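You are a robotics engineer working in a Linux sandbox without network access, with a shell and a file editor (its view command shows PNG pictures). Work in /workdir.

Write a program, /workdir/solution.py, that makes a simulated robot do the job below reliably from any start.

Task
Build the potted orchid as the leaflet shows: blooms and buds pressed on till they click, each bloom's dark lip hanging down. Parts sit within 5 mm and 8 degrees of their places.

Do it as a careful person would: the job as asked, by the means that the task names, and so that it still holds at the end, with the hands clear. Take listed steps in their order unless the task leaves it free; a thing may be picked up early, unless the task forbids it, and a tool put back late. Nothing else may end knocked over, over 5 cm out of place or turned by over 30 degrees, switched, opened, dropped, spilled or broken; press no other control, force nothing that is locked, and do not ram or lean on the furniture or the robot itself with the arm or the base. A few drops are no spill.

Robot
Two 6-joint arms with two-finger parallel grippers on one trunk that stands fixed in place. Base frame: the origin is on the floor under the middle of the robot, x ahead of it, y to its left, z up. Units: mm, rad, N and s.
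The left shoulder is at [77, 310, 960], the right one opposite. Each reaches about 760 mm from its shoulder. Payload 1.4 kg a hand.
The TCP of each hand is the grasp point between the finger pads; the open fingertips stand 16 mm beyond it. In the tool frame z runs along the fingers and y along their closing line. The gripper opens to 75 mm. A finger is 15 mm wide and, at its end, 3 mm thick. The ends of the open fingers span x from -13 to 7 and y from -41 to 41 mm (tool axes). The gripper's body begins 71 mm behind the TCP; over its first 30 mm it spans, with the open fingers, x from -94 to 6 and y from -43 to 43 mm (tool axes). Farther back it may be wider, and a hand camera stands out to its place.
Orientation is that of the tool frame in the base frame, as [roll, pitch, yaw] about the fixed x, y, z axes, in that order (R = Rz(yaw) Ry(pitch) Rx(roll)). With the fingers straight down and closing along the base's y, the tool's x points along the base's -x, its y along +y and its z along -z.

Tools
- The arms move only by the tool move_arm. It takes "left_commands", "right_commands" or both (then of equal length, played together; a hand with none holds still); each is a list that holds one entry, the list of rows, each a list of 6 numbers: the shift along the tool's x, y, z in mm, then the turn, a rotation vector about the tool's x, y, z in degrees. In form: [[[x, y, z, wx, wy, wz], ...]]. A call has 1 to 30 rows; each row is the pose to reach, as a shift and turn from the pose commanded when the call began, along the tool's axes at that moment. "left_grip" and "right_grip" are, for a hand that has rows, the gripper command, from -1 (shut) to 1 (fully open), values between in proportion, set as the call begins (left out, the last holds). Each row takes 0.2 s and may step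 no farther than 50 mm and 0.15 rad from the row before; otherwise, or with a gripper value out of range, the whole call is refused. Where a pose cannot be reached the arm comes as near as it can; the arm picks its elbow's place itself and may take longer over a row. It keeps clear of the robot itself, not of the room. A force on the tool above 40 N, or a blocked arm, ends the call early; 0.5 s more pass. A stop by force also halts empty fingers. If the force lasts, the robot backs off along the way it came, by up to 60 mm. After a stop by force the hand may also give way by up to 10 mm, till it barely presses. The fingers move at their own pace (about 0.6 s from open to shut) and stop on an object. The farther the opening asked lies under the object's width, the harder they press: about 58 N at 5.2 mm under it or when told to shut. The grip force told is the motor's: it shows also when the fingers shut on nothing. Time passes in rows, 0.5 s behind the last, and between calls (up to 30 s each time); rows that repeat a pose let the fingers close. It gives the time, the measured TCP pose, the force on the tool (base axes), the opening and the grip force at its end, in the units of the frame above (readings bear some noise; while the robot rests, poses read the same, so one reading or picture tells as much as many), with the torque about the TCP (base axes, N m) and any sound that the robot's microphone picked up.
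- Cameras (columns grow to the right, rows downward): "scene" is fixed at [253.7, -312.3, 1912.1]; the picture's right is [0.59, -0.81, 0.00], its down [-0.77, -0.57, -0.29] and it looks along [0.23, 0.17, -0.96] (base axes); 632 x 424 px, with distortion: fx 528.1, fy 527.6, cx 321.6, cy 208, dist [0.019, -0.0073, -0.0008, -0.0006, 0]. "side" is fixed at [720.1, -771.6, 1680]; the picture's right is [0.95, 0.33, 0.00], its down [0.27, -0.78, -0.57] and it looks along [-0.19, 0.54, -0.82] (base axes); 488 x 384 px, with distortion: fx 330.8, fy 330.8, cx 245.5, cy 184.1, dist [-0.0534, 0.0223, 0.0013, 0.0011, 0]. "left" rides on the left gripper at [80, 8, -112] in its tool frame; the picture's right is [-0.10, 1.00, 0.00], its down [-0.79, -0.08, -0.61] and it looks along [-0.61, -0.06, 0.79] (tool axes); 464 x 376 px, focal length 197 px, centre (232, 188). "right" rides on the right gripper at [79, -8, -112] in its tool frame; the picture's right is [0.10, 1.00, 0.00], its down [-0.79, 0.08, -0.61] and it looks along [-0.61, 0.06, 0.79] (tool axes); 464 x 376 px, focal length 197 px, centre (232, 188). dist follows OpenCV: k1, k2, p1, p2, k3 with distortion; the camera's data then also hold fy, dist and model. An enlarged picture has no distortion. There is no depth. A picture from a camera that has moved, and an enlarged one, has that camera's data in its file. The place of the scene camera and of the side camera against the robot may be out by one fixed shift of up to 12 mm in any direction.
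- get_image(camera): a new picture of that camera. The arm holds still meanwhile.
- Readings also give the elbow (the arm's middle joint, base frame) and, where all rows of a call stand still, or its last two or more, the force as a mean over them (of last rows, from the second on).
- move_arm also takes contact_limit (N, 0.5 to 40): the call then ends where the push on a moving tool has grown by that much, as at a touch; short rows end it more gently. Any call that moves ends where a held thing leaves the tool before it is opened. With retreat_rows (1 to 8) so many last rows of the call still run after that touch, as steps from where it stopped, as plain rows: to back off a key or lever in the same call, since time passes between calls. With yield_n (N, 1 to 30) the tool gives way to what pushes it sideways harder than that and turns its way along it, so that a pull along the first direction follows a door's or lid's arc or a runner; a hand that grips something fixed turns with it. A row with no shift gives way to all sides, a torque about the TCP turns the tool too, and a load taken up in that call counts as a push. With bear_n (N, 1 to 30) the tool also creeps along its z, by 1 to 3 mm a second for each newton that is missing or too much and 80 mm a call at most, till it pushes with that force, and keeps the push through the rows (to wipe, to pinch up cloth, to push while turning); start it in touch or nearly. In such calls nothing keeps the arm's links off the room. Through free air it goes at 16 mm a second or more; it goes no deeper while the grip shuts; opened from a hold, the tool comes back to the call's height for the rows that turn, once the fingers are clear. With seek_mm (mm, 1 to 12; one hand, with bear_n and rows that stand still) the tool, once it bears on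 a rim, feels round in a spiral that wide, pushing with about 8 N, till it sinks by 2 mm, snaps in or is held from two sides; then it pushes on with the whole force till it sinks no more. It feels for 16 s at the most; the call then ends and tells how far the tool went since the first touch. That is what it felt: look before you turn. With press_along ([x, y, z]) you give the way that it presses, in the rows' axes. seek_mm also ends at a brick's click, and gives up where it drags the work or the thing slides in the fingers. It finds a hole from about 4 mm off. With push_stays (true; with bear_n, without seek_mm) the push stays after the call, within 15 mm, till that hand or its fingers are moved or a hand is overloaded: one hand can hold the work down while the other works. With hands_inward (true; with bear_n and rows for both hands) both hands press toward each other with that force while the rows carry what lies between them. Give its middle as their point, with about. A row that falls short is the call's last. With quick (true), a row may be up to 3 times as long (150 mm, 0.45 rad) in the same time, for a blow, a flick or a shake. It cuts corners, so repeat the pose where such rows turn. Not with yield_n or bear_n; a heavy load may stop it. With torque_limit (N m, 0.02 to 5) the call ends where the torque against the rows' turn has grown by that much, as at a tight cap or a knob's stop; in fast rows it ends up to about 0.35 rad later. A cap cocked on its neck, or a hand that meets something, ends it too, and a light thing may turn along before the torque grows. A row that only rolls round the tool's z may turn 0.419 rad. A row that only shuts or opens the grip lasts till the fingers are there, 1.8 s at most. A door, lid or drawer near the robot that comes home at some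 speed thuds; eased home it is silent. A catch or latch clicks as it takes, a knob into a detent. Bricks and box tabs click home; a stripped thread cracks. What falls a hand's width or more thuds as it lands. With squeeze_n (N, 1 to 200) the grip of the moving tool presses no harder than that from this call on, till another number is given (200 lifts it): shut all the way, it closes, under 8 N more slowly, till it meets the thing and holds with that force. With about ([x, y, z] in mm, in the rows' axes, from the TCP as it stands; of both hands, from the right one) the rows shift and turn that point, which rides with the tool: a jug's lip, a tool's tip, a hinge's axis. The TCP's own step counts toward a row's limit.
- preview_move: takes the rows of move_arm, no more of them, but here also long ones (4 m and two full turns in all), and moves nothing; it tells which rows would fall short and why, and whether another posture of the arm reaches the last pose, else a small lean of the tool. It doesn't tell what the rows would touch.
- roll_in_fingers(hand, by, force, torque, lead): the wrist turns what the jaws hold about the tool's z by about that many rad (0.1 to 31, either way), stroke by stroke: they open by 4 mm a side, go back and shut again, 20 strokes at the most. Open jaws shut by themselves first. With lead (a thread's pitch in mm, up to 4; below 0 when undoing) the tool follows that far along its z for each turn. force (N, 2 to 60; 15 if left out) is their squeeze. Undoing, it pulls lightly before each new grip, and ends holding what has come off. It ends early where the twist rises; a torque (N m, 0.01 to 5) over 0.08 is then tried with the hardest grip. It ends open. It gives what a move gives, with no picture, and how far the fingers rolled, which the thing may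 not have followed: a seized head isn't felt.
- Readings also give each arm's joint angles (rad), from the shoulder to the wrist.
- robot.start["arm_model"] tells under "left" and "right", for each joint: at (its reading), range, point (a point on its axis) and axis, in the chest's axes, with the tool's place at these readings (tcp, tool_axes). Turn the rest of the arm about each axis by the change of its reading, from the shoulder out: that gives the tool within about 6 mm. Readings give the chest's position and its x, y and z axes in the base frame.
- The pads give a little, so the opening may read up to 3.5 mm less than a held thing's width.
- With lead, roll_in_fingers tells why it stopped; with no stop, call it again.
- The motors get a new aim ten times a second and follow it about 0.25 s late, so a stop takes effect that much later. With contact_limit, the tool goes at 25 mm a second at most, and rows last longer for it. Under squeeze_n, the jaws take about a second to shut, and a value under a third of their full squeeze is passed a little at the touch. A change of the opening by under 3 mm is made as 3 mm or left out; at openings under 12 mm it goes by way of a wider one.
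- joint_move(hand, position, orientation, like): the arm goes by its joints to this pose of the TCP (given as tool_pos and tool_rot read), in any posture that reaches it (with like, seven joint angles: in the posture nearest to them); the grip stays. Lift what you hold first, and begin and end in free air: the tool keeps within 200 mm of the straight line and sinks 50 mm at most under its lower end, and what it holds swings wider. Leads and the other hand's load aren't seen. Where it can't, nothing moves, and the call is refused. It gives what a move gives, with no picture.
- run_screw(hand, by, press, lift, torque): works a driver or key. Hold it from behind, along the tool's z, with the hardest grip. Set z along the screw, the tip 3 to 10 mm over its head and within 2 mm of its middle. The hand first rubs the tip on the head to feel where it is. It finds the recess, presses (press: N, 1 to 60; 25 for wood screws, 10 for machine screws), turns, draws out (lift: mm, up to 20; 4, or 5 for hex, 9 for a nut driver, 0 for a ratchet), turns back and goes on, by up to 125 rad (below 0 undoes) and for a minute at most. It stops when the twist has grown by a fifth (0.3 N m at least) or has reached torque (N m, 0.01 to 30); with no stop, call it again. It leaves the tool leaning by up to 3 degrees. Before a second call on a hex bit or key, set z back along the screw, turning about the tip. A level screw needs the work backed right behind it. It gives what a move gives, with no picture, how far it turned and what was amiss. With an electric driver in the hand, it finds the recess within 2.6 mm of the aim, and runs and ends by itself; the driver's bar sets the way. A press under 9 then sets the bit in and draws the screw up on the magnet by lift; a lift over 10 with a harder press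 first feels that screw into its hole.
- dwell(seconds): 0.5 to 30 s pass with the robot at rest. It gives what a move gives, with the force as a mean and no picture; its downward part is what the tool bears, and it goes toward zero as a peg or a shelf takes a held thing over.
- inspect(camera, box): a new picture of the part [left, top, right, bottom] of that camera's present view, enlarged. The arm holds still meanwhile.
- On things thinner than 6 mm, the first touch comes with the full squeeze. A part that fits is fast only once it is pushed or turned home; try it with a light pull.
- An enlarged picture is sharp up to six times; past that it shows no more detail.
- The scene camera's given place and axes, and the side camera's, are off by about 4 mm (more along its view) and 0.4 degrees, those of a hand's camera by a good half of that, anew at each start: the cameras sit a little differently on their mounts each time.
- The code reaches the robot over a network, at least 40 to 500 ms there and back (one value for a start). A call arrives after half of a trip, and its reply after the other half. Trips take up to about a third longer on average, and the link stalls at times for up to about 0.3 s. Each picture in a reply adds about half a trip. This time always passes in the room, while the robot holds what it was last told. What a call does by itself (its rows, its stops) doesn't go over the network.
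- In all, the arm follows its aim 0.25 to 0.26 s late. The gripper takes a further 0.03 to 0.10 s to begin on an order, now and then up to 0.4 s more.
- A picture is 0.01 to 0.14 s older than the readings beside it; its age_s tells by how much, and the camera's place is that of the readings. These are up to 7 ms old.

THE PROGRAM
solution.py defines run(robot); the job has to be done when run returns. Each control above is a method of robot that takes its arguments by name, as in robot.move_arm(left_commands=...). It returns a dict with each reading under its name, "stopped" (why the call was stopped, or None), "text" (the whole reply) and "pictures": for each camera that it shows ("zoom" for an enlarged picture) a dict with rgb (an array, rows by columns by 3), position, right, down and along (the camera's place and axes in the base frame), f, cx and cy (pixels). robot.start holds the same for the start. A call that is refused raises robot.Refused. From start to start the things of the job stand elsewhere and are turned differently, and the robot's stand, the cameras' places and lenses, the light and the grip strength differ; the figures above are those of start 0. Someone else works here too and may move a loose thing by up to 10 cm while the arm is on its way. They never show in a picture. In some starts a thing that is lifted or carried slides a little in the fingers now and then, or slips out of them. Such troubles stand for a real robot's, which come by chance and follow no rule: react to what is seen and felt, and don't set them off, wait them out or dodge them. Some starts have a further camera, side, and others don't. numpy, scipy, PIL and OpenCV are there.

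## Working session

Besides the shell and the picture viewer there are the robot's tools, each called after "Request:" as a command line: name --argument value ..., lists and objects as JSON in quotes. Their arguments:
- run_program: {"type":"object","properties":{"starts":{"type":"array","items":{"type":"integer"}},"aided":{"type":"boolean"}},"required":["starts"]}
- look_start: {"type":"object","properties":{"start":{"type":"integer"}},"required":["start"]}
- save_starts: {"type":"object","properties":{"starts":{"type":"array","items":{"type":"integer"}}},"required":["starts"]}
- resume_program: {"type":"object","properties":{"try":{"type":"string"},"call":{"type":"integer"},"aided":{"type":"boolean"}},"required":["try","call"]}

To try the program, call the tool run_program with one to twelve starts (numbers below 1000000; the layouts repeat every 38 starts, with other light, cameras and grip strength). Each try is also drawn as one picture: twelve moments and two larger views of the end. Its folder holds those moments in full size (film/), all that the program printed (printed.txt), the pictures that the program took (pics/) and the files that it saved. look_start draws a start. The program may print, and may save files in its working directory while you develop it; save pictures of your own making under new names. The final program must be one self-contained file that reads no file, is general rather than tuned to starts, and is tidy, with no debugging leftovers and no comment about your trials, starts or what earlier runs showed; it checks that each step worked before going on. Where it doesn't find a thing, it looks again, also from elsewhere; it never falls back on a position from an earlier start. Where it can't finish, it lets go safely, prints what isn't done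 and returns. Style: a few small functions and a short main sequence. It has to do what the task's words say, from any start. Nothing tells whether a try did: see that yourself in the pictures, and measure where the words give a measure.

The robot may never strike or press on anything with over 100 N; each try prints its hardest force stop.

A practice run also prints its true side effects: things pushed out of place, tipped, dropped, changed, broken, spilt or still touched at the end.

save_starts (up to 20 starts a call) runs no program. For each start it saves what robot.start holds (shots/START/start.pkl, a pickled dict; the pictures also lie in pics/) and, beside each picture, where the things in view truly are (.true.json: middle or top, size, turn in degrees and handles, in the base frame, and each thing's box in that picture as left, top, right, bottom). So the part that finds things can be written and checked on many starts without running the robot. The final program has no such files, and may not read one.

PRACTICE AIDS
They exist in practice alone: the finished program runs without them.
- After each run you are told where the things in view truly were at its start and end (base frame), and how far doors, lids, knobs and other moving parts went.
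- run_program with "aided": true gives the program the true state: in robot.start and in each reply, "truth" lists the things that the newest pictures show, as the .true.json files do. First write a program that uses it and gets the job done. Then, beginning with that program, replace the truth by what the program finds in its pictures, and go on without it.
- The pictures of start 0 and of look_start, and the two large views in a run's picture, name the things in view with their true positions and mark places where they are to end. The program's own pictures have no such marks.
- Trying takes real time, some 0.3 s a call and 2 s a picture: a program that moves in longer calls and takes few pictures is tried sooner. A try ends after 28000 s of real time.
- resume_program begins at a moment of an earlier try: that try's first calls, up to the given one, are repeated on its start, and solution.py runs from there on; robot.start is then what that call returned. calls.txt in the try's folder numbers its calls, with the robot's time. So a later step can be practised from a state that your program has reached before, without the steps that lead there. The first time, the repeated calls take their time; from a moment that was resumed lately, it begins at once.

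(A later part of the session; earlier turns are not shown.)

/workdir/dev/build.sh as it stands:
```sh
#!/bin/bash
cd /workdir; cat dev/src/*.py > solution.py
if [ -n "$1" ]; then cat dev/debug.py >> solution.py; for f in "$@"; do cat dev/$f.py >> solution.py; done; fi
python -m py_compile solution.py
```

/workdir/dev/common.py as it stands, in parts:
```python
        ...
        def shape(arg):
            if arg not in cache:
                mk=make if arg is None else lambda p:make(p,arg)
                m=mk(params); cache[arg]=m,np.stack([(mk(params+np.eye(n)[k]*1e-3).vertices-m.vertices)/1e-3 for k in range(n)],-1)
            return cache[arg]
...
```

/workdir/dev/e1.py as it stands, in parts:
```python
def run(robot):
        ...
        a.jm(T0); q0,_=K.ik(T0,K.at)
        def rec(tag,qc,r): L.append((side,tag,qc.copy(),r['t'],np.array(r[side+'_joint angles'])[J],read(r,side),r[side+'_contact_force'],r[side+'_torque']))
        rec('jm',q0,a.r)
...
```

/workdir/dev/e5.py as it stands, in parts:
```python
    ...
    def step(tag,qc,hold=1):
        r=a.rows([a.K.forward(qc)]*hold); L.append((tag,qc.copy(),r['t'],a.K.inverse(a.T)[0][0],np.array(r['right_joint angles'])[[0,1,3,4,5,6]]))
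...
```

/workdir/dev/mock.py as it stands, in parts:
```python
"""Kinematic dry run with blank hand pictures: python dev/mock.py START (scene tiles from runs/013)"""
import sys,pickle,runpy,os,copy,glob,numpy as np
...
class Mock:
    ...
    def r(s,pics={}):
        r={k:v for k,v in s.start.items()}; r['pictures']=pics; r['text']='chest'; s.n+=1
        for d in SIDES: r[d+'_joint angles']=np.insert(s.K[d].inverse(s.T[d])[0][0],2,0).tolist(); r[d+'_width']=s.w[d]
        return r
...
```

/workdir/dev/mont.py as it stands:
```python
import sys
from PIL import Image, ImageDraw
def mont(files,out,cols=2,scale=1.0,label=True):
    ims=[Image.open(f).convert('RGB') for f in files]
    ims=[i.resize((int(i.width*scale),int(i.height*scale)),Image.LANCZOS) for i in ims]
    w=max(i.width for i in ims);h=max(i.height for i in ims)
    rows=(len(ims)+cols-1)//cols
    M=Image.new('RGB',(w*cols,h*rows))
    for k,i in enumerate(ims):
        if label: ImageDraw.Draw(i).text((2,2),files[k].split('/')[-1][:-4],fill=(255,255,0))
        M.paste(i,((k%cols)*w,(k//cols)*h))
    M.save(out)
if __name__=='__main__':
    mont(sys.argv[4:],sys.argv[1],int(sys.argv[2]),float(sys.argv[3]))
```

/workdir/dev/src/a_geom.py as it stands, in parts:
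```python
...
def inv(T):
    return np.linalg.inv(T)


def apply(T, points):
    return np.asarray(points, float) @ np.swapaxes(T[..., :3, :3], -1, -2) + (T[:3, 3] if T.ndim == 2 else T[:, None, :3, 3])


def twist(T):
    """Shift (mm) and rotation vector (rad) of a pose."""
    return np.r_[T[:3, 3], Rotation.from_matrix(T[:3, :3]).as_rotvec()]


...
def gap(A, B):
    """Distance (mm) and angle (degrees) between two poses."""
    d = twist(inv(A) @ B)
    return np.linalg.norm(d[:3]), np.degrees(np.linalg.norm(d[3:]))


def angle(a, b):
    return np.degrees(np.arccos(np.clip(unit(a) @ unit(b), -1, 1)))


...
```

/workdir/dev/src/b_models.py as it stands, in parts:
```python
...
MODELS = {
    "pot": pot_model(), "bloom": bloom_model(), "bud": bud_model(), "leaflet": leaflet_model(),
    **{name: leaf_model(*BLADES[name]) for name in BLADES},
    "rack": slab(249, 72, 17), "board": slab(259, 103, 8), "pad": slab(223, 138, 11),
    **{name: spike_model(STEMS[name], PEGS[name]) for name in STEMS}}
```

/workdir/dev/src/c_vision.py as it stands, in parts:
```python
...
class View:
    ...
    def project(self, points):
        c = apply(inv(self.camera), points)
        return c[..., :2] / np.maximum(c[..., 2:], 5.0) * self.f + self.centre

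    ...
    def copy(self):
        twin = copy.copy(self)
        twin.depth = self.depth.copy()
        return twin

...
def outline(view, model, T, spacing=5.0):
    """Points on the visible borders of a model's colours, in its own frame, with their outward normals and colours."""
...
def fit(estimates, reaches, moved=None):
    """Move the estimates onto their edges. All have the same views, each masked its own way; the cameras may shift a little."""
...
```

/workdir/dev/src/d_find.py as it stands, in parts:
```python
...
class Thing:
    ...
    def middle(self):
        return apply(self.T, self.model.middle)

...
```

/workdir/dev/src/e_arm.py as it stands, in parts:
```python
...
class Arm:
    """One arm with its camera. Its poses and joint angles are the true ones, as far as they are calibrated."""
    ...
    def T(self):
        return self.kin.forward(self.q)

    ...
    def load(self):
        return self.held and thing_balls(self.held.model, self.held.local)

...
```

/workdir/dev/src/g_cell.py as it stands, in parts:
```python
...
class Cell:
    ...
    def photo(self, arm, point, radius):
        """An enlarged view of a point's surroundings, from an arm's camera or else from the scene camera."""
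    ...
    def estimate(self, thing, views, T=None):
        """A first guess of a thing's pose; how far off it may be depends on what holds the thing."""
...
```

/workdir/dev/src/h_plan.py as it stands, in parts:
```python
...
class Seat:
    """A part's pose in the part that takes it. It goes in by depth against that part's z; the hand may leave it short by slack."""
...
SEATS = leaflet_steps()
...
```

```bash
cd /workdir && cat > dev/debug.py <<'EOF'


# ================= dev only
import pickle,time,json,os,traceback
from PIL import Image
np.set_printoptions(precision=2,suppress=True,linewidth=200)
say=print
def print(*a,**k):
    with open('log.txt','a') as f: say(*a,**k,file=f)
class Counted:
    def __init__(s,robot,n=0): s.r=robot; s.n=n; s.start=robot.start; s.Refused=robot.Refused; s.truth=robot.start.get('truth'); s.last=robot.start; s.pics=0; R[0]=s
    def __getattr__(s,name):
        def f(**k):
            r=getattr(s.r,name)(**k); s.n+=1; s.last=r if 't' in r and name!='inspect' else s.last; s.pics+=name=='inspect'
            if r.get('truth') and r['pictures']: s.truth=r['truth']
            for line in r['text'].split('\n'):
                if name!='inspect' and not line.startswith(('t:','left_','right_','chest')) and 'joints allow' not in line and line.strip(): print('  [%d] TXT'%s.n,line[:200])
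            return r
        return f
R=[None]
class _P(pickle.Pickler):
    def persistent_id(s,o):
        if isinstance(o,type) and globals().get(o.__name__) is o and not o.__module__.startswith(('scipy','numpy','PIL')): return ('c',o.__name__)
        if isinstance(o,Counted): return ('r',0)
        if isinstance(o,Model):
            for k,m in MODELS.items():
                if m is o: return ('m',k)
        if isinstance(o,Seat): return ('s',SEATS.index(o))
def checkpoint(cell,name,extra=None):
    cell.extra=extra; cell.n=cell.robot.n; lenses=cell.lenses
    cell.lenses={k:dict(v,rgb=np.zeros((*v['rgb'].shape[:2],0),np.uint8)) for k,v in lenses.items()}
    with open(name+'.pkl','wb') as f: _P(f).dump(cell)
    cell.lenses=lenses
    print('CHECKPOINT',name,'call',cell.n,'t',round(cell.robot.last['t']),'pics',cell.robot.pics,'cpu',round(time.process_time()),'real',round(time.time()-T00))
T00=time.time()
def restore(path,robot=None):
    r=robot and Counted(robot)
    class U(pickle.Unpickler):
        def persistent_load(s,p): return globals()[p[1]] if p[0]=='c' else r if p[0]=='r' else MODELS[p[1]] if p[0]=='m' else SEATS[p[1]]
    cell=U(open(path,'rb')).load()
    if r: r.n=cell.n
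    return cell
def overlay(estimates,j):
    view=estimates[0].views[j]; img=np.clip(view.rgb*150,0,255).astype(np.uint8).copy()
    for e,col in zip(estimates,((255,255,0),(0,255,255),(255,0,0))):
        a,n,c=outline(e.views[j],e.model,e.T,4)
        for x,y in np.round(e.views[j].project(apply(e.T,a))).astype(int):
            if 0<=x<img.shape[1] and 0<=y<img.shape[0]: img[y,x]=col
    cv2.putText(img,' '.join('%.2f'%e.share for e in estimates),(3,14),0,0.5,(255,255,0),1)
    return img
def save_fit(estimates,name):
    ims=[overlay(estimates,j) for j in range(len(estimates[0].views))]; h=max(i.shape[0] for i in ims)
    Image.fromarray(np.concatenate([np.pad(i,((0,h-i.shape[0]),(0,0),(0,0))) for i in ims],1)).save(name+'.jpg',quality=85)
def rel(A,B): return twist(inv(A)@B)*[1,1,1,57.3,57.3,57.3]
def snap(cell,arm,point,radius,name):
    v=cell.photo(arm,point,radius); Image.fromarray(np.clip(v.rgb*150,0,255).astype(np.uint8)).save(name+'.jpg',quality=88); return v
EOF
cat > dev/hook.py <<'EOF'


DEPTH=[0]
def brief(a):
    if isinstance(a,Arm): return a.side
    if isinstance(a,Thing): return '%s@%s'%(a.kind,a.middle.round().astype(int))
    if isinstance(a,Seat): return '#%d %s'%(SEATS.index(a),a.kind)
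    if isinstance(a,(list,tuple)) and len(a)<4: return '['+','.join(filter(None,map(brief,a)))+']'
    if isinstance(a,(str,int,bool,np.integer,np.bool_)): return str(a)
    if isinstance(a,float): return '%.1f'%a
    if isinstance(a,np.ndarray) and a.shape==(4,4): return 'T%s'%a[:3,3].round()
    if isinstance(a,Station): return 'S%s'%a.poses[0,:3,3].round()
    return ''
def note(*a): print(' '*DEPTH[0]+'[%d|%d]'%(R[0].n,R[0].last['t']),*a)
def traced(name,result=False):
    f=globals()[name]
    @functools.wraps(f)
    def g(*a,**k):
        note(name,*filter(None,map(brief,a))); DEPTH[0]+=1; c=time.process_time()
        try:
            r=f(*a,**k)
            if result: note('->',brief(r),'cpu %.1f'%(time.process_time()-c))
            return r
        except Trouble as e:
            if not getattr(e,'told',0): note('TROUBLE',e); e.told=1
            raise
        finally: DEPTH[0]-=1
    globals()[name]=g
for _n in 'calibrate place_pot make_room build_step recover search sweep examine grasp check_hold lay_down move_aside drag_pot put_in regrip press_down release'.split(): traced(_n)
for _n in 'choose_pot_place find_stopover pinch check_seat watch'.split(): traced(_n,True)
_refine=refine; LAST=[None]
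def refine(estimates):
    LAST[0]=_refine(estimates); return LAST[0]
_locate=locate
def locate(cell,things,views):
    before=[t.T for t in things]; name='f%04d'%R[0].n
    if KEEP:
        with open(name+'.pk','wb') as f: _P(f).dump(([(t.kind,t.T,brief(t.parent)) for t in cell.things],[cell.things.index(t) for t in things],[(np.clip(v.rgb*120,0,255).astype(np.uint8),v.f,v.centre,v.camera,v.depth.astype(np.float16),v.doubt) for v in views],[(a.T,a.width) for a in cell.arms]))
    ok=_locate(cell,things,views); es=[cell.estimate(t,views) for t in things]
    last=LAST[0] if len(LAST[0])==len(things) and ok and np.allclose(LAST[0][0].T,things[0].T) else fit(es,(3,))
    save_fit(last,name)
    note('locate',ok,*['%s %.2f %s'%(t.kind,e.share,rel(b,t.T).round(1)) for t,e,b in zip(things,last,before)])
    return ok
KEEP=False
_offset=Seat.offset
def _off(s,thing,base):
    r=_offset(s,thing,base); note('   offset %.1f %.1f %.1fdeg'%r,rel(base.T@s.T,thing.T).round(1)); return r
Seat.offset=_off
_grip=Arm.grip
def _g(s,width,force=200):
    _grip(s,width,force)
    if not width: note('shut',s.side,force,'N width',s.width)
Arm.grip=_g
def _moved(name):
    f=getattr(Arm,name)
    def g(s,T,*a,**k):
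        f(s,T,*a,**k); note(name,s.side,'miss',(s.T[:3,3]-T[:3,3]).round(1),'%.1fdeg'%gap(s.T,T)[1],'F',R[0].last[s.side+'_contact_force'])
    setattr(Arm,name,g)
for _n in 'approach wiggle enter'.split(): _moved(_n)
_take=Arm.take
def _t(s,thing):
    _take(s,thing); note('take',s.side,thing.kind,'tcp in thing',inv(thing.local)[:3,3].round(1),'z',inv(thing.local)[:3,2],'y',inv(thing.local)[:3,1],'tilt %.0f'%angle(s.T[:3,2],-Z))
Arm.take=_t
_attempt=attempt
def attempt(cell,step,*details,**k):
    checkpoint(cell,'c_'+step.__name__+''.join('%02d'%SEATS.index(d) for d in details))
    return _attempt(cell,step,*details,**k)
def guarded(f,*a):
    try: f(*a)
    except Exception: print(traceback.format_exc()); say(traceback.format_exc()[-600:])
    say('calls',R[0].n,'t',R[0].last['t'],'pics',R[0].pics,'cpu',round(time.process_time()),'real',round(time.time()-T00))
_run=run
def run(robot): guarded(_run,Counted(robot))
EOF
dev/build.sh hook && rm -f /tmp/log.txt && time python dev/mock.py 0 2>&1 | tail -20; head -50 /tmp/log.txt
```

```text
d=other.load)), margin=margin)
           ~~~~~~~~~~^^^^^^^^^^^^^^^^^^^^^^^^^^^^^^^^^^^^^^^^^^^^^^^^^^^^^^^^^^^^^^^^^^^^^^^^^^^^^^^^^^^^^^^^^^^^^^^^^
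  File "/workdir/solution.py", line 1183, in space
    return Space(self.table, [t for t in self.things if t not in left_out] + list(more), balls, margin)
  File "/workdir/solution.py", line 1037, in __init__
    self.boxes = [(np.eye(4), *corners) for corners in ROBOT_BOXES + [((*table[0], 0), (*table[1], TABLE))]]
                                                                         ~~~~~^^^
TypeError: 'NoneType' object is not subscriptable

calls 2 t 0.0 pics 0 cpu 1 real 0
ok 2 calls
[2|0] search
Traceback (most recent call last):
  File "/workdir/solution.py", line 2281, in guarded
    try: f(*a)
         ~^^^^
  File "/workdir/solution.py", line 2147, in run
    prepare(cell)
    ~~~~~~~^^^^^^
  File "/workdir/solution.py", line 2091, in prepare
    search(cell)
    ~~~~~~^^^^^^
  File "/workdir/solution.py", line 2233, in g
    r=f(*a,**k)
  File "/workdir/solution.py", line 1748, in search
    cell.park(arm, which)
    ~~~~~~~~~^^^^^^^^^^^^
  File "/workdir/solution.py", line 1207, in park
    self.go(arm, PARKS[which], yields=False)
    ~~~~~~~^^^^^^^^^^^^^^^^^^^^^^^^^^^^^^^^^
  File "/workdir/solution.py", line 1196, in go
    route = find_route(arm, self.around(arm, margin), q, 15)
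                            ~~~~~~~~~~~^^^^^^^^^^^^^
  File "/workdir/solution.py", line 1188, in around
    return self.space(balls=np.concatenate(other.balls(np.array([other.q, *coming]), load=other.load)), margin=margin)
           ~~~~~~~~~~^^^^^^^^^^^^^^^^^^^^^^^^^^^^^^^^^^^^^^^^^^^^^^^^^^^^^^^^^^^^^^^^^^^^^^^^^^^^^^^^^^^^^^^^^^^^^^^^^
  File "/workdir/solution.py", line 1183, in space
    return Space(self.table, [t for t in self.things if t not in left_out] + list(more), balls, margin)
  File "/workdir/solution.py", line 1037, in __init__
    self.boxes = [(np.eye(4), *corners) for corners in ROBOT_BOXES + [((*table[0], 0), (*table[1], TABLE))]]
                                                                         ~~~~~^^^
TypeError: 'NoneType' object is not subscriptable

real	0m1.509s
user	0m0.735s
sys	0m0.240s
```

```bash
cd /workdir && sed -i "s/r\[d+'_width'\]=s.w\[d\]/r[d+'_width']=s.w[d]; r[d+'_tool_pos']=s.T[d][:3,3].tolist()/" dev/mock.py && rm -f /tmp/log.txt && time python dev/mock.py 0 2>&1 | tail -20; head -50 /tmp/log.txt
```

```text
calls 154 t 0.0 pics 92 cpu 51 real 56
ok 154 calls
[2|0] search
CHECKPOINT c_calibrate call 11 t 0 pics 9 cpu 10 real 10
[11|0] calibrate
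 [39|0] TROUBLE the left camera doesn't find the pot
calibrate: the left camera doesn't find the pot
[39|0] recover
 [39|0] search
[49|0] calibrate
 [77|0] TROUBLE the left camera doesn't find the pot
calibrate: the left camera doesn't find the pot
[77|0] recover
 [77|0] search
[87|0] calibrate
 [115|0] TROUBLE the left camera doesn't find the pot
calibrate: the left camera doesn't find the pot
[115|0] recover
 [115|0] search
[125|0] calibrate
 [153|0] TROUBLE the left camera doesn't find the pot
calibrate: the left camera doesn't find the pot
CHECKPOINT c_withdraw call 153 t 0 pics 92 cpu 51 real 56
Not done: long leaf on the pot, long leaf on the pot, short leaf on the pot, short leaf on the pot, tall spike on the pot, bloom on the tall spike, bloom on the tall spike, bloom on the tall spike, bloom on the tall spike, bloom on the tall spike, bloom on the tall spike, bud on the tall spike, short spike on the pot, bloom on the short spike, bloom on the short spike, bloom on the short spike, bloom on the short spike, bloom on the short spike, bud on the short spike
real	0m57.413s
user	0m50.020s
sys	0m1.173s
```

```bash
cd /workdir && cat >> dev/hook.py <<'EOF'
LIMIT=dict(troubles=4,real=2700,seen=0)
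_recover=recover
def recover(cell):
    LIMIT['seen']+=1
    if LIMIT['seen']>LIMIT['troubles']: raise RuntimeError('too many troubles')
    _recover(cell)
_attempt2=attempt
def attempt(cell,step,*details,**k):
    if time.time()-T00>LIMIT['real']: checkpoint(cell,'c_end'); raise RuntimeError('time')
    return _attempt2(cell,step,*details,**k)
EOF
dev/build.sh hook
```

```text
(no output)
```

Request:
run_program --starts '[0,1,2,3]'

```text
start 0: the program ran to its end; ended at 387 s after 137 calls; force stops 0; side effects: none; picture: runs/023_start0/film.png
truly, at the start (base frame, mm): orchid pot middle [639.0, -36.0, 779.0], turned -156.0 degrees; long orchid leaf middle [475.0, -84.0, 770.0], turned 0.0 degrees; long orchid leaf middle [475.0, 52.0, 770.0], turned 0.0 degrees; short orchid leaf middle [491.0, -18.0, 762.0], turned -173.0 degrees; short orchid leaf middle [455.0, -152.0, 770.0], turned 0.0 degrees; tall flower spike middle [623.0, 249.0, 759.0], turned -41.0 degrees; short flower spike middle [757.0, -422.0, 759.0], turned 12.0 degrees; orchid bloom middle [442.0, 136.0, 757.0], turned -145.0 degrees; orchid bloom middle [524.0, 120.0, 757.0], turned -53.0 degrees; orchid bloom middle [448.0, 467.0, 749.0], turned 9.0 degrees; orchid bloom middle [522.0, 194.0, 757.0], turned -38.0 degrees; orchid bloom middle [375.0, 265.0, 749.0], turned -17.0 degrees; orchid bloom middle [520.0, 268.0, 757.0], turned -133.0 degrees; orchid bud middle [386.0, 159.0, 747.0], turned 132.0 degrees; orchid bloom middle [665.0, -155.0, 749.0], turned 49.0 degrees; orchid bloom middle [437.0, -374.0, 757.0], turned -2.0 degrees
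truly, at the end (base frame, mm): orchid pot middle [639.0, -36.0, 779.0], turned -156.0 degrees; long orchid leaf middle [475.0, -84.0, 770.0], turned 0.0 degrees; long orchid leaf middle [475.0, 52.0, 770.0], turned 0.0 degrees; short orchid leaf middle [491.0, -18.0, 762.0], turned -173.0 degrees; short orchid leaf middle [455.0, -152.0, 770.0], turned 0.0 degrees; tall flower spike middle [623.0, 249.0, 759.0], turned -41.0 degrees; short flower spike middle [757.0, -422.0, 759.0], turned 12.0 degrees; orchid bloom middle [442.0, 136.0, 757.0], turned -145.0 degrees; orchid bloom middle [524.0, 120.0, 757.0], turned -53.0 degrees; orchid bloom middle [448.0, 467.0, 749.0], turned 9.0 degrees; orchid bloom middle [522.0, 194.0, 757.0], turned -38.0 degrees; orchid bloom middle [375.0, 265.0, 749.0], turned -17.0 degrees; orchid bloom middle [520.0, 268.0, 757.0], turned -133.0 degrees; orchid bud middle [386.0, 159.0, 747.0], turned 132.0 degrees; orchid bloom middle [665.0, -155.0, 749.0], turned 49.0 degrees; orchid bloom middle [437.0, -374.0, 757.0], turned -2.0 degrees
calls 137 t 387.2 pics 76 cpu 62 real 296

start 1: the program ran to its end; ended at 276 s after 115 calls; force stops 0; side effects: none; picture: runs/023_start1/film.png
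truly, at the start (base frame, mm): orchid pot middle [626.0, 75.0, 779.0], turned 91.0 degrees; long orchid leaf middle [475.0, -34.0, 770.0], turned 0.0 degrees; long orchid leaf middle [376.0, -39.0, 750.0], turned 95.0 degrees; short orchid leaf middle [516.0, 24.0, 749.0], turned -3.0 degrees; short orchid leaf middle [545.0, -105.0, 749.0], turned -9.0 degrees; tall flower spike middle [716.0, 307.0, 759.0], turned -68.0 degrees; short flower spike middle [630.0, -287.0, 759.0], turned -131.0 degrees; orchid bloom middle [375.0, 190.0, 749.0], turned 4.0 degrees; orchid bloom middle [517.0, 169.0, 757.0], turned -52.0 degrees; orchid bloom middle [439.0, 239.0, 757.0], turned -107.0 degrees; orchid bloom middle [513.0, 243.0, 757.0], turned -37.0 degrees; orchid bloom middle [366.0, 306.0, 749.0], turned -92.0 degrees; orchid bloom middle [494.0, 517.0, 749.0], turned 102.0 degrees; orchid bud middle [462.0, 359.0, 755.0], turned -93.0 degrees; orchid bloom middle [390.0, -185.0, 750.0], turned 136.0 degrees; orchid bloom middle [699.0, -40.0, 749.0], turned 144.0 degrees
truly, at the end (base frame, mm): orchid pot middle [626.0, 75.0, 779.0], turned 91.0 degrees; long orchid leaf middle [475.0, -34.0, 770.0], turned 0.0 degrees; long orchid leaf middle [376.0, -39.0, 750.0], turned 95.0 degrees; short orchid leaf middle [516.0, 24.0, 749.0], turned -3.0 degrees; short orchid leaf middle [545.0, -105.0, 749.0], turned -9.0 degrees; tall flower spike middle [716.0, 307.0, 759.0], turned -68.0 degrees; short flower spike middle [630.0, -287.0, 759.0], turned -131.0 degrees; orchid bloom middle [375.0, 190.0, 749.0], turned 4.0 degrees; orchid bloom middle [517.0, 169.0, 757.0], turned -52.0 degrees; orchid bloom middle [439.0, 239.0, 757.0], turned -107.0 degrees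; orchid bloom middle [513.0, 243.0, 757.0], turned -37.0 degrees; orchid bloom middle [366.0, 306.0, 749.0], turned -92.0 degrees; orchid bloom middle [494.0, 517.0, 749.0], turned 102.0 degrees; orchid bud middle [462.0, 359.0, 755.0], turned -93.0 degrees; orchid bloom middle [390.0, -185.0, 750.0], turned 136.0 degrees; orchid bloom middle [699.0, -40.0, 749.0], turned 144.0 degrees
calls 115 t 272.3 pics 76 cpu 75 real 261

start 2: the program ran to its end; ended at 998 s after 552 calls; force stops 0; side effects: none; picture: runs/023_start2/film.png
truly, at the start (base frame, mm): orchid pot middle [480.0, -4.0, 779.0], turned 84.0 degrees; long orchid leaf middle [379.0, -69.0, 755.0], turned -109.0 degrees; long orchid leaf middle [378.0, 88.0, 770.0], turned -1.0 degrees; short orchid leaf middle [356.0, 20.0, 770.0], turned -1.0 degrees; short orchid leaf middle [289.0, -121.0, 762.0], turned 4.0 degrees; tall flower spike middle [622.0, 333.0, 759.0], turned -36.0 degrees; short flower spike middle [503.0, -347.0, 759.0], turned -105.0 degrees; orchid bloom middle [291.0, 170.0, 749.0], turned 78.0 degrees; orchid bloom middle [410.0, 182.0, 757.0], turned -57.0 degrees; orchid bloom middle [310.0, 267.0, 750.0], turned -179.0 degrees; orchid bloom middle [549.0, 116.0, 749.0], turned 162.0 degrees; orchid bloom middle [341.0, 332.0, 757.0], turned -82.0 degrees; orchid bloom middle [415.0, 330.0, 757.0], turned -137.0 degrees; orchid bud middle [273.0, 430.0, 747.0], turned -141.0 degrees; orchid bloom middle [341.0, -187.0, 757.0], turned -98.0 degrees; orchid bloom middle [298.0, -341.0, 749.0], turned -100.0 degrees
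truly, at the end (base frame, mm): orchid pot middle [536.0, 112.0, 779.0], turned 168.0 degrees; long orchid leaf middle [625.0, 93.0, 818.0], turned -12.0 degrees; long orchid leaf middle [552.0, 195.0, 769.0], turned 140.0 degrees; short orchid leaf middle [356.0, 20.0, 770.0], turned -1.0 degrees; short orchid leaf middle [289.0, -121.0, 762.0], turned 4.0 degrees; tall flower spike middle [622.0, 333.0, 759.0], turned -36.0 degrees; short flower spike middle [503.0, -347.0, 759.0], turned -105.0 degrees; orchid bloom middle [291.0, 170.0, 749.0], turned 78.0 degrees; orchid bloom middle [410.0, 182.0, 757.0], turned -57.0 degrees; orchid bloom middle [310.0, 267.0, 750.0], turned -179.0 degrees; orchid bloom middle [598.0, 183.0, 751.0], turned 165.0 degrees; orchid bloom middle [341.0, 332.0, 757.0], turned -82.0 degrees; orchid bloom middle [415.0, 330.0, 757.0], turned -137.0 degrees; orchid bud middle [273.0, 430.0, 747.0], turned -141.0 degrees; orchid bloom middle [341.0, -187.0, 757.0], turned -98.0 degrees; orchid bloom middle [298.0, -341.0, 749.0], turned -100.0 degrees
e "solution.py", line 2153, in run
    attempt(cell, build_step, seat)
    ~~~~~~~^^^^^^^^^^^^^^^^^^^^^^^^
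  File "solution.py", line 2295, in attempt
    return _attempt2(cell,step,*details,**k)
  File "solution.py", line 2279, in attempt
    return _attempt(cell,step,*details,**k)
  File "solution.py", line 2128, in attempt
    recover(cell)
    ~~~~~~~^^^^^^
  File "solution.py", line 2290, in recover
    if LIMIT['seen']>LIMIT['troubles']: raise RuntimeError('too many troubles')
                                        ^^^^^^^^^^^^^^^^^^^^^^^^^^^^^^^^^^^^^^^
RuntimeError: too many troubles

calls 552 t 997.9 pics 257 cpu 131 real 849

start 3: the program ran to its end; ended at 1394 s after 560 calls; force stops 0; side effects: orchid leaf0 is still touched; picture: runs/023_start3/film.png
truly, at the start (base frame, mm): orchid pot middle [581.0, -97.0, 779.0], turned -49.0 degrees; long orchid leaf middle [433.0, -87.0, 770.0], turned -4.0 degrees; long orchid leaf middle [320.0, -103.0, 750.0], turned 82.0 degrees; short orchid leaf middle [501.0, 28.0, 749.0], turned 120.0 degrees; short orchid leaf middle [408.0, -153.0, 770.0], turned -4.0 degrees; tall flower spike middle [573.0, 249.0, 759.0], turned -41.0 degrees; short flower spike middle [569.0, -331.0, 759.0], turned -139.0 degrees; orchid bloom middle [399.0, 180.0, 757.0], turned -90.0 degrees; orchid bloom middle [583.0, 34.0, 749.0], turned -9.0 degrees; orchid bloom middle [328.0, 214.0, 749.0], turned 177.0 degrees; orchid bloom middle [679.0, 40.0, 749.0], turned 26.0 degrees; orchid bloom middle [385.0, 377.0, 757.0], turned -146.0 degrees; orchid bloom middle [473.0, 328.0, 757.0], turned -135.0 degrees; orchid bud middle [403.0, 231.0, 755.0], turned 7.0 degrees; orchid bloom middle [511.0, -572.0, 749.0], turned -152.0 degrees; orchid bloom middle [333.0, -483.0, 749.0], turned 83.0 degrees
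truly, at the end (base frame, mm): orchid pot middle [516.0, -172.0, 786.0], turned -96.0 degrees; long orchid leaf middle [512.0, -186.0, 873.0], turned -92.0 degrees; long orchid leaf middle [527.0, -78.0, 811.0], turned 84.0 degrees; short orchid leaf middle [501.0, 28.0, 749.0], turned 120.0 degrees; short orchid leaf middle [412.0, -153.0, 770.0], turned -4.0 degrees; tall flower spike middle [573.0, 249.0, 759.0], turned -41.0 degrees; short flower spike middle [568.0, -331.0, 757.0], turned -139.0 degrees; orchid bloom middle [399.0, 180.0, 757.0], turned -90.0 degrees; orchid bloom middle [583.0, 34.0, 749.0], turned -9.0 degrees; orchid bloom middle [328.0, 214.0, 749.0], turned 177.0 degrees; orchid bloom middle [679.0, 40.0, 749.0], turned 26.0 degrees; orchid bloom middle [385.0, 377.0, 757.0], turned -146.0 degrees; orchid bloom middle [473.0, 328.0, 757.0], turned -135.0 degrees; orchid bud middle [403.0, 231.0, 755.0], turned 7.0 degrees; orchid bloom middle [511.0, -572.0, 749.0], turned -152.0 degrees; orchid bloom middle [333.0, -483.0, 749.0], turned 83.0 degrees
e "solution.py", line 2153, in run
    attempt(cell, build_step, seat)
    ~~~~~~~^^^^^^^^^^^^^^^^^^^^^^^^
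  File "solution.py", line 2295, in attempt
    return _attempt2(cell,step,*details,**k)
  File "solution.py", line 2279, in attempt
    return _attempt(cell,step,*details,**k)
  File "solution.py", line 2128, in attempt
    recover(cell)
    ~~~~~~~^^^^^^
  File "solution.py", line 2290, in recover
    if LIMIT['seen']>LIMIT['troubles']: raise RuntimeError('too many troubles')
                                        ^^^^^^^^^^^^^^^^^^^^^^^^^^^^^^^^^^^^^^^
RuntimeError: too many troubles

calls 560 t 1394.1 pics 162 cpu 106 real 981
```

```bash
cd /workdir && ls runs | tail -5; for s in 0 1; do echo == $s; cat runs/023_start$s/log.txt | cut -c1-220 | head -40; done
```

```text
022_start5
023_start0
023_start1
023_start2
023_start3
== 0
[2|9] search
CHECKPOINT c_calibrate call 11 t 9 pics 9 cpu 11 real 31
[11|9] calibrate
 [36|102] TROUBLE the right arm has no free way
calibrate: the right arm has no free way
[36|102] recover
 [36|102] search
[45|102] calibrate
 [70|198] TROUBLE the right arm has no free way
calibrate: the right arm has no free way
[70|198] recover
 [70|198] search
[79|198] calibrate
 [103|292] TROUBLE the right arm has no free way
calibrate: the right arm has no free way
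[103|292] recover
 [103|292] search
[112|292] calibrate
 [137|387] TROUBLE the right arm has no free way
calibrate: the right arm has no free way
CHECKPOINT c_withdraw call 137 t 387 pics 76 cpu 62 real 296
Not done: long leaf on the pot, long leaf on the pot, short leaf on the pot, short leaf on the pot, tall spike on the pot, bloom on the tall spike, bloom on the tall spike, bloom on the tall spike, bloom on the tall spik
== 1
[2|9] search
CHECKPOINT c_calibrate call 11 t 9 pics 9 cpu 11 real 30
[11|9] calibrate
 [15|35] TROUBLE the left arm has no free way
calibrate: the left arm has no free way
[15|35] recover
 [15|35] search
[36|83] calibrate
 [61|162] TROUBLE the right arm has no free way
calibrate: the right arm has no free way
[61|162] recover
 [61|162] search
[82|188] calibrate
 [105|266] TROUBLE the right camera doesn't find the pot
calibrate: the right camera doesn't find the pot
[105|266] recover
 [105|266] search
[115|272] calibrate
 [115|272] TROUBLE the left camera doesn't find the pot
calibrate: the left camera doesn't find the pot
CHECKPOINT c_withdraw call 115 t 272 pics 76 cpu 75 real 261
Not done: long leaf on the pot, long leaf on the pot, short leaf on the pot, short leaf on the pot, tall spike on the pot, bloom on the tall spike, bloom on the tall spike, bloom on the tall spike, bloom on the tall spik
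```

```bash
cd /workdir && cut -c1-200 runs/023_start2/log.txt | head -150
```

```text
[2|11] search
CHECKPOINT c_calibrate call 11 t 11 pics 9 cpu 10 real 29
[11|11] calibrate
CHECKPOINT c_place_pot call 59 t 153 pics 29 cpu 28 real 124
[59|152] place_pot
 [59|152] choose_pot_place
  [59|152] -> T[492.   0. 740.] cpu 8.8
 [59|152] drag_pot
  [62|169] locate True pot 0.94 [-0.2  0.  -0.7  0.2 -0.  -0.3]
  [64|173] approach right miss [ 0.5 -0.1  0.1] 0.1deg F [0.9, -0.6, 2.8]
  [65|173] locate True pot 0.85 [-1.   0.4 -0.6  0.1  0.2 -0.1]
  [67|177] approach right miss [ 0.3 -0.6 -0.9] 0.2deg F [1.1, 0.7, 2.8]
  [70|181] enter right miss [ 3.2 -0.1  1.7] 1.7deg F [0.9, -1.1, 5.5]
  [72|183] shut right 40 N width 61.8
  [74|185] locate True pot 0.71 [ 0.1  0.3 -0.3 -0.1  0.   0.7]
  [76|186] locate True pot 0.71 [ 0.1  0.3 -0.7 -0.2  0.1  1. ]
  [80|192] locate True pot 0.94 [ 0.3 -0.6  1.1  0.3 -0.1 -1.7]
CHECKPOINT c_make_room call 80 t 192 pics 34 cpu 37 real 161
[80|192] make_room
 [80|192] move_aside bloom@[ 530 -116  750] S[ 483. -140.  946.]
  [80|192] find_stopover bloom@[ 530 -116  750] S[ 483. -140.  946.]
   [80|192] -> S[ 419. -473.  740.] cpu 8.7
  [80|192] examine right bloom@[ 530 -116  750] T[ 529. -117.  760.]
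   [84|212] locate True bloom 0.98 [ 2.7 -3.6 -0.5 -1.3  0.2 -0.1]
  [84|212] grasp right bloom@[ 526 -118  749] 2761
   [89|222] approach right miss [1.5 0.  1.7] 0.4deg F [-0.5, -0.8, 3.1]
   [90|224] enter right miss [1.2 1.6 0.7] 0.2deg F [1.0, 0.1, 2.5]
   [92|226] shut right 20 N width 42.4
   [92|226] take right bloom tcp in thing [ 0.9 -1.2 17. ] z [ 0.   -0.01 -1.  ] y [-0.34  0.94 -0.01] tilt 2
  [93|229] check_hold right
   [94|229] locate True bloom 0.96 [-2.2 -0.6 -0.6  0.2 -0.1 -0.4]
  [94|229] lay_down right T[ 419. -473.  740.]
   [95|233] check_hold right
    [96|233] locate True bloom 0.95 [-0.  -0.   0.  -0.1  0.  -0. ]
   [97|236] enter right miss [-1.7 -1.  -0.9] 0.5deg F [0.4, 0.2, 3.5]
   [97|236] release right
CHECKPOINT c_build_step00 call 99 t 240 pics 38 cpu 74 real 237
[99|240] build_step #0 long leaf
 [99|240] examine right long leaf@[385  88 768] T[388.  88. 799.]
  [104|275] locate True long leaf 0.91 [-1.7  2.2  3.8 -0.6 -0.1  0.1]
 [104|275] grasp right long leaf@[384  91 772] 577
  [108|285] approach right miss [ 0.2  0.  -0.7] 0.1deg F [-3.5, -7.1, 2.3]
  [109|287] enter right miss [ 0.3 -1.4 -0.1] 0.2deg F [-3.6, -8.5, 1.6]
  [111|289] shut right 35 N width 38.9
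  [111|289] take right long leaf tcp in thing [58.2 -0.5 58.5] z [ 0.81  0.   -0.59] y [-0.  1. -0.] tilt 50
 [112|292] check_hold right
  [113|292] locate True long leaf 0.62 [-1.8 -0.2 -1.  -0.8  4.2  0.7]
 [113|292] put_in right #0 long leaf
  [114|298] watch left 0.6
   [115|302] -> True cpu 0.3
  [117|302] locate True pot 0.81 [-0.3  1.3 -0.6 -0.  -0.1  0.2] long leaf 0.54 [ 1.   0.3  0.5  0.5 -1.8 -0.3]
  [117|302]    offset 2.3 56.5 2.2deg [-1.9  1.2 56.5  0.9 -1.7 -1. ]
  [120|310] approach right miss [0.9 0.7 0.8] 0.2deg F [2.3, 0.1, 2.0]
  [122|310] locate True pot 0.37 [ 1.5 -0.1 -1.  -0.1 -0.1 -0.2] long leaf 0.55 [ 0.7 -0.  -0.8 -0.1 -1.6 -0.4]
  [122|310]    offset 1.2 38.2 1.6deg [ 1.2 -0.2 38.2 -0.1 -1.6 -0.1]
  [123|315] wiggle right miss [-0.4 -1.   2.7] 0.2deg F [7.8, 5.0, -0.6]
  [125|315] locate True pot 0.92 [-0.4  0.6 -0.2  0.1 -0.   0.1] long leaf 0.73 [ 0.1  0.  -0.4  0.1  0.3 -0.2]
  [125|315]    offset 1.3 32.7 0.5deg [-1.3 -0.2 32.7 -0.   0.3 -0.4]
  [127|320] approach right miss [-0.4  0.  -0.9] 0.2deg F [4.3, 0.4, 2.1]
  [129|320] locate True pot 0.90 [0.1 0.2 0.  0.  0.  0. ] long leaf 0.73 [ 0.4  0.1  0.4  0.3 -0.8  0.5]
  [129|320]    offset 0.4 36.9 0.9deg [ 0.2  0.3 36.9  0.2 -0.6  0.6]
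  [130|325] wiggle right miss [0.9 0.3 6.7] 0.6deg F [5.2, 2.7, 0.3]
  [132|325] locate True pot 0.86 [-0.9 -0.1  0.2  0.   0.   0. ] long leaf 0.72 [-0.4  0.1 -1.5  0.4 -0.5 -0.2]
  [132|325]    offset 2.2 35.2 1.1deg [ 0.8 -2.  35.2  0.1 -1.1 -0.2]
  [135|332] approach right miss [-0.5  2.8  0.6] 0.3deg F [3.6, 1.1, 2.5]
  [137|332] locate True pot 0.94 [ 1.  -0.  -0.1 -0.  -0.  -0.1] long leaf 0.70 [ 0.1 -0.1  1.6 -0.5  1.   0.3]
  [137|332]    offset 3.5 39.3 1.3deg [ 3.3  1.  39.3 -0.8  0.9  0.4]
  [140|339] approach right miss [-0.8  0.5  1. ] 0.2deg F [-0.7, -1.9, 1.2]
  [142|339] locate True pot 0.92 [-0.5 -0.5 -0.2 -0.   0.  -0. ] long leaf 0.70 [-0.4 -0.1 -0.3 -0.3  0.3 -0.1]
  [142|339]    offset 0.9 37.9 0.3deg [ 0.8  0.3 37.9 -0.2  0.1 -0. ]
  [143|343] wiggle right miss [-0.3  2.7  5.7] 0.7deg F [8.1, 4.9, 0.2]
  [145|343] locate True pot 0.88 [-0.5  0.4  0.7  0.1  0.   0.1] long leaf 0.72 [-0.4  0.2 -1.1  0.8 -1.1  0.2]
  [145|343]    offset 2.6 33.9 1.4deg [ 2.4 -1.1 33.9  0.1 -1.4  0.2]
  [147|348] approach right miss [-0.2  0.5  1.1] 0.2deg F [-1.6, -3.3, 2.0]
  [149|348] locate True pot 0.94 [ 1.  -0.4 -0.6 -0.1 -0.  -0. ] long leaf 0.73 [ 0.4 -0.2  1.7 -0.8  1.6 -0.3]
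  [149|348]    offset 1.5 40.8 1.9deg [ 1.2  0.8 40.8 -0.8  1.7 -0.2]
  [152|355] approach right miss [0.5 0.7 3.6] 0.3deg F [1.7, -0.2, 2.8]
  [154|355] locate True pot 0.69 [ 0.   0.  -0.3 -0.  -0.  -0. ] long leaf 0.58 [-0.4  0.   0.5 -0.1  1.2 -0.1]
  [154|355]    offset 1.0 41.1 0.9deg [ 0.7 -0.7 41.1 -0.   0.9  0. ]
  [156|360] approach right miss [ 0.4  0.2 -0. ] 0.3deg F [2.4, 0.5, 2.4]
  [158|360] locate True pot 0.91 [ 0.1 -0.   0.2 -0.  -0.   0.1] long leaf 0.73 [ 0.8  0.1 -0.6  0.1 -1.4  0.1]
  [158|360]    offset 1.0 36.3 1.4deg [ 0.9 -0.4 36.3  0.2 -1.4  0. ]
  [159|365] wiggle right miss [ 1.  -0.   6.1] 0.7deg F [7.0, 4.0, 0.3]
  [161|365] locate True pot 0.35 [ 0.6  0.2  0.6  0.  -0.1 -0.1] long leaf 0.56 [ 0.2  0.  -0.6 -0.  -0.2 -0.1]
  [161|365]    offset 1.3 34.8 1.0deg [ 0.6 -1.1 34.8 -0.7 -0.6 -0.1]
  [162|370] wiggle right miss [0.8 0.9 4.8] 0.6deg F [2.3, 1.0, -0.6]
  [164|370] locate True pot 0.68 [-0.3 -0.2 -0.3 -0.   0.  -0.1] long leaf 0.54 [-0.2 -0.1 -0.4 -0.1 -0.3 -0. ]
  [164|370]    offset 2.4 34.5 1.0deg [ 1.6 -1.8 34.5 -0.6 -0.8  0. ]
  [167|378] approach right miss [-0.   0.1  0.1] 0.3deg F [2.8, -0.3, 2.8]
  [169|378] locate True pot 0.93 [-0.1  0.1 -0.4  0.   0.   0.1] long leaf 0.76 [0.1 0.1 0.9 0.  0.5 0.1]
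  [169|378]    offset 0.7 38.6 0.6deg [ 0.1 -0.7 38.6 -0.3  0.5  0.2]
  [170|383] wiggle right miss [-0.4 -0.   3. ] 0.3deg F [7.7, 4.3, 0.5]
  [172|383] locate True pot 0.36 [ 0.4  0.9  0.7  0.1 -0.   0.1] long leaf 0.57 [ 0.4  0.2 -0.6  0.5 -0.1  0.1]
  [172|383]    offset 0.3 32.3 0.3deg [-0.2  0.3 32.3  0.2 -0.2  0.1]
  [173|388] wiggle right miss [ 0.5 -0.6  3.6] 0.3deg F [7.6, 3.6, 0.6]
  [175|388] locate True pot 0.92 [-0.2  0.1 -0.5  0.   0.   0. ] long leaf 0.73 [-0.   0.   0.3  0.1  0.   0.2]
  [175|388]    offset 0.6 32.0 0.2deg [-0.3 -0.5 32.   0.1 -0.1  0.1]
  [176|393] wiggle right miss [-0.3 -1.3 -0.9] 0.1deg F [9.8, 4.5, -0.7]
  [176|393]    offset 1.4 25.2 0.1deg [-1.3  0.4 25.2  0.1  0.  -0. ]
  [177|395] TROUBLE the long leaf doesn't go in
build_step: the long leaf doesn't go in
[177|395] recover
 [177|395] check_hold right
  [178|395] locate True long leaf 0.62 [-3.  -0.4  1.8 -0.5  4.1  0.5]
 [178|395] lay_down right T[326.  91. 747.]
  [180|406] check_hold right
   [181|406] locate True long leaf 0.59 [-0.1  0.2  0.2  0.3  0.5  0.2]
  [184|411] enter right miss [6.4 2.9 9.1] 2.9deg F [-0.3, -0.9, 6.4]
  [184|411] release right
 [186|415] search
[208|438] build_step #0 long leaf
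 [208|438] examine right long leaf@[375  91 759] T[381.  91. 791.]
  [212|449] locate True long leaf 0.79 [-4.7  2.9  4.1  0.3  1.1  0.2]
 [212|449] grasp right long leaf@[373  94 763] 345
  [217|459] approach right miss [-0.5 -3.8  0. ] 0.6deg F [-5.5, -7.5, 1.0]
  [219|462] enter right miss [-0.7  1.   0.5] 0.4deg F [-4.7, -6.6, 1.7]
  [221|464] shut right 35 N width 38.3
  [221|464] take right long leaf tcp in thing [45.4  0.9 59.9] z [ 0.87  0.01 -0.5 ] y [-0.01  1.    0.  ] tilt 30
 [222|467] check_hold right
  [223|467] locate True long leaf 0.62 [-0.6 -1.7 -3.3 -2.4  2.6 -0.9]
 [223|467] put_in right #0 long leaf
  [224|473] watch left 0.6
   [225|477] -> True cpu 0.3
  [227|477] locate True pot 0.43 [-2.1 -0.7 -3.1  0.   0.1  0.1] long leaf 0.49 [-0.3  0.4 -1.2  1.4 -2.3  0.5]
  [227|477]    offset 0.2 54.0 2.7deg [ 0.  -0.2 54.   1.5 -2.2  0.6]
  [230|484] approach right miss [ 2.   1.8 -0.1] 0.2deg F [0.5, -0.8, 3.4]
  [232|484] locate True pot 0.20 [-0.7  0.1 -0.6  0.1  0.1 -0.1] long leaf 0.44 [-1.1 -0.2 -0.7 -0.1 -0.2  0.1]
  [232|484]    offset 3.0 37.0 0.2deg [ 0.8 -2.8 37.  -0.2 -0.1  0. ]
  [235|492] approach right miss [ 0.3 -0.6  0.2] 0.2deg F [2.8, 0.3, 1.7]
  [237|492] locate True pot 0.15 [-0.2 -0.2 -0.3  0.   0.1 -0. ] long leaf 0.42 [-0.   0.1 -1.   0.3 -0.2 -0.3]
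  [237|492]    offset 0.7 36.5 0.4deg [-0.4 -0.5 36.5  0.  -0.2 -0.3]
  [238|497] wiggle right miss [ 1.5 -0.6  5.7] 1.0deg F [5.6, 2.7, 0.3]
  [240|497] locate True pot 0.46 [ 0.6  0.   0.9  0.  -0.  -0.1] long leaf 0.47 [ 0.2  0.1  0.  -0.   0.2  0.6]
  [240|497]    offset 2.0 35.5 1.1deg [ 0.3 -2.  35.5 -0.8 -0.2  0.7]
  [242|502] approach right miss [-0.  -0.6  0.2] 0.2deg F [3.3, 0.8, 2.3]
  [244|502] locate True pot 0.16 [-0.8 -0.2 -1.1 -0.   0.1  0.1] long leaf 0.41 [-0.5  0.1 -0.1  0.5 -0.2 -0.3]
  [244|502]    offset 0.9 38.1 0.7deg [-0.3 -0.8 38.1  0.3 -0.4 -0.5]
  [245|507] wiggle right miss [-0.2 -0.3  3.6] 0.4deg F [9.3, 3.9, -0.5]
  [247|507] locate True pot 0.46 [ 1.4 -0.1  0.4 -0.1 -0.1 -0.1] long leaf 0.46 [ 0.2 -0.1  0.2 -0.4  0.3  0.1]
  [247|507]    offset 1.2 33.7 0.6deg [ 0.5  1.1 33.7 -0.6 -0.1  0.2]
  [248|513] wiggle right miss [1.4 2.  6. ] 0.9deg F [7.3, 1.6, 0.3]
  [250|513] locate True pot 0.73 [ 1.6 -0.2 -0.3 -0.1 -0.1  0. ] long leaf 0.44 [ 0.  -0.   1.2 -0.2  0.8 -0.5]
  [250|513]    offset 3.0 36.4 1.2deg [ 2.8 -1.1 36.4 -1.   0.3 -0.5]
  [253|520] approach right miss [ 0.6 -0.2  2.4] 0.3deg F [0.8, -1.6, 3.2]
  [255|520] locate True pot 0.16 [-1.7  0.1 -0.5  0.   0.   0.1] long leaf 0.45 [-0.2  0.  -0.2  0.3 -0.8  0.8]
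  [255|520]    offset 2.2 39.9 1.2deg [-0.1 -2.2 39.9  0.4 -1.   0.6]
  [257|525] approach right miss [-0.1  0.1 -0.2] 0.2deg F [1.2, -0.3, 3.2]
  [259|525] locate True pot 0.11 [ 1.3 -1.2 -1.6 -0.1 -0.1  0. ] long leaf 0.44 [-0.3  0.1 -0.6  0.2 -0.1  0.3]
  [259|525]    offset 1.8 37.8 0.5deg [ 1.2  1.4 37.8  0.3 -0.3  0.2]
  [262|532] approach right miss [-0.6 -1.1 -2.4] 0.3deg F [2.0, 0.7, 3.1]
```

```bash
cd /workdir/runs/023_start2 && ls | head -100 | tr '\n' ' '; python /workdir/dev/mont.py /tmp/m.png 2 1 f0117.jpg f0122.jpg f0125.jpg f0132.jpg f0161.jpg f0175.jpg
```

```text
c_build_step00.pkl c_build_step01.pkl c_calibrate.pkl c_make_room.pkl c_place_pot.pkl calls.txt f0062.jpg f0065.jpg f0074.jpg f0076.jpg f0080.jpg f0084.jpg f0094.jpg f0096.jpg f0104.jpg f0113.jpg f0117.jpg f0122.jpg f0125.jpg f0129.jpg f0132.jpg f0137.jpg f0142.jpg f0145.jpg f0149.jpg f0154.jpg f0158.jpg f0161.jpg f0164.jpg f0169.jpg f0172.jpg f0175.jpg f0178.jpg f0181.jpg f0212.jpg f0223.jpg f0227.jpg f0232.jpg f0237.jpg f0240.jpg f0244.jpg f0247.jpg f0250.jpg f0255.jpg f0259.jpg f0264.jpg f0269.jpg f0272.jpg f0277.jpg f0281.jpg f0284.jpg f0289.jpg f0294.jpg f0297.jpg f0326.jpg f0336.jpg f0340.jpg f0345.jpg f0350.jpg f0353.jpg f0356.jpg f0359.jpg f0361.jpg f0364.jpg f0394.jpg f0405.jpg f0409.jpg f0414.jpg f0419.jpg f0422.jpg f0427.jpg f0430.jpg f0434.jpg f0437.jpg f0442.jpg f0447.jpg f0452.jpg f0455.jpg f0458.jpg f0461.jpg f0466.jpg f0469.jpg f0472.jpg f0499.jpg f0508.jpg f0512.jpg f0516.jpg f0520.jpg f0523.jpg f0526.jpg f0529.jpg f0533.jpg f0547.jpg f0550.jpg f0552.jpg film film.png log.txt pics printed.txt 
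```

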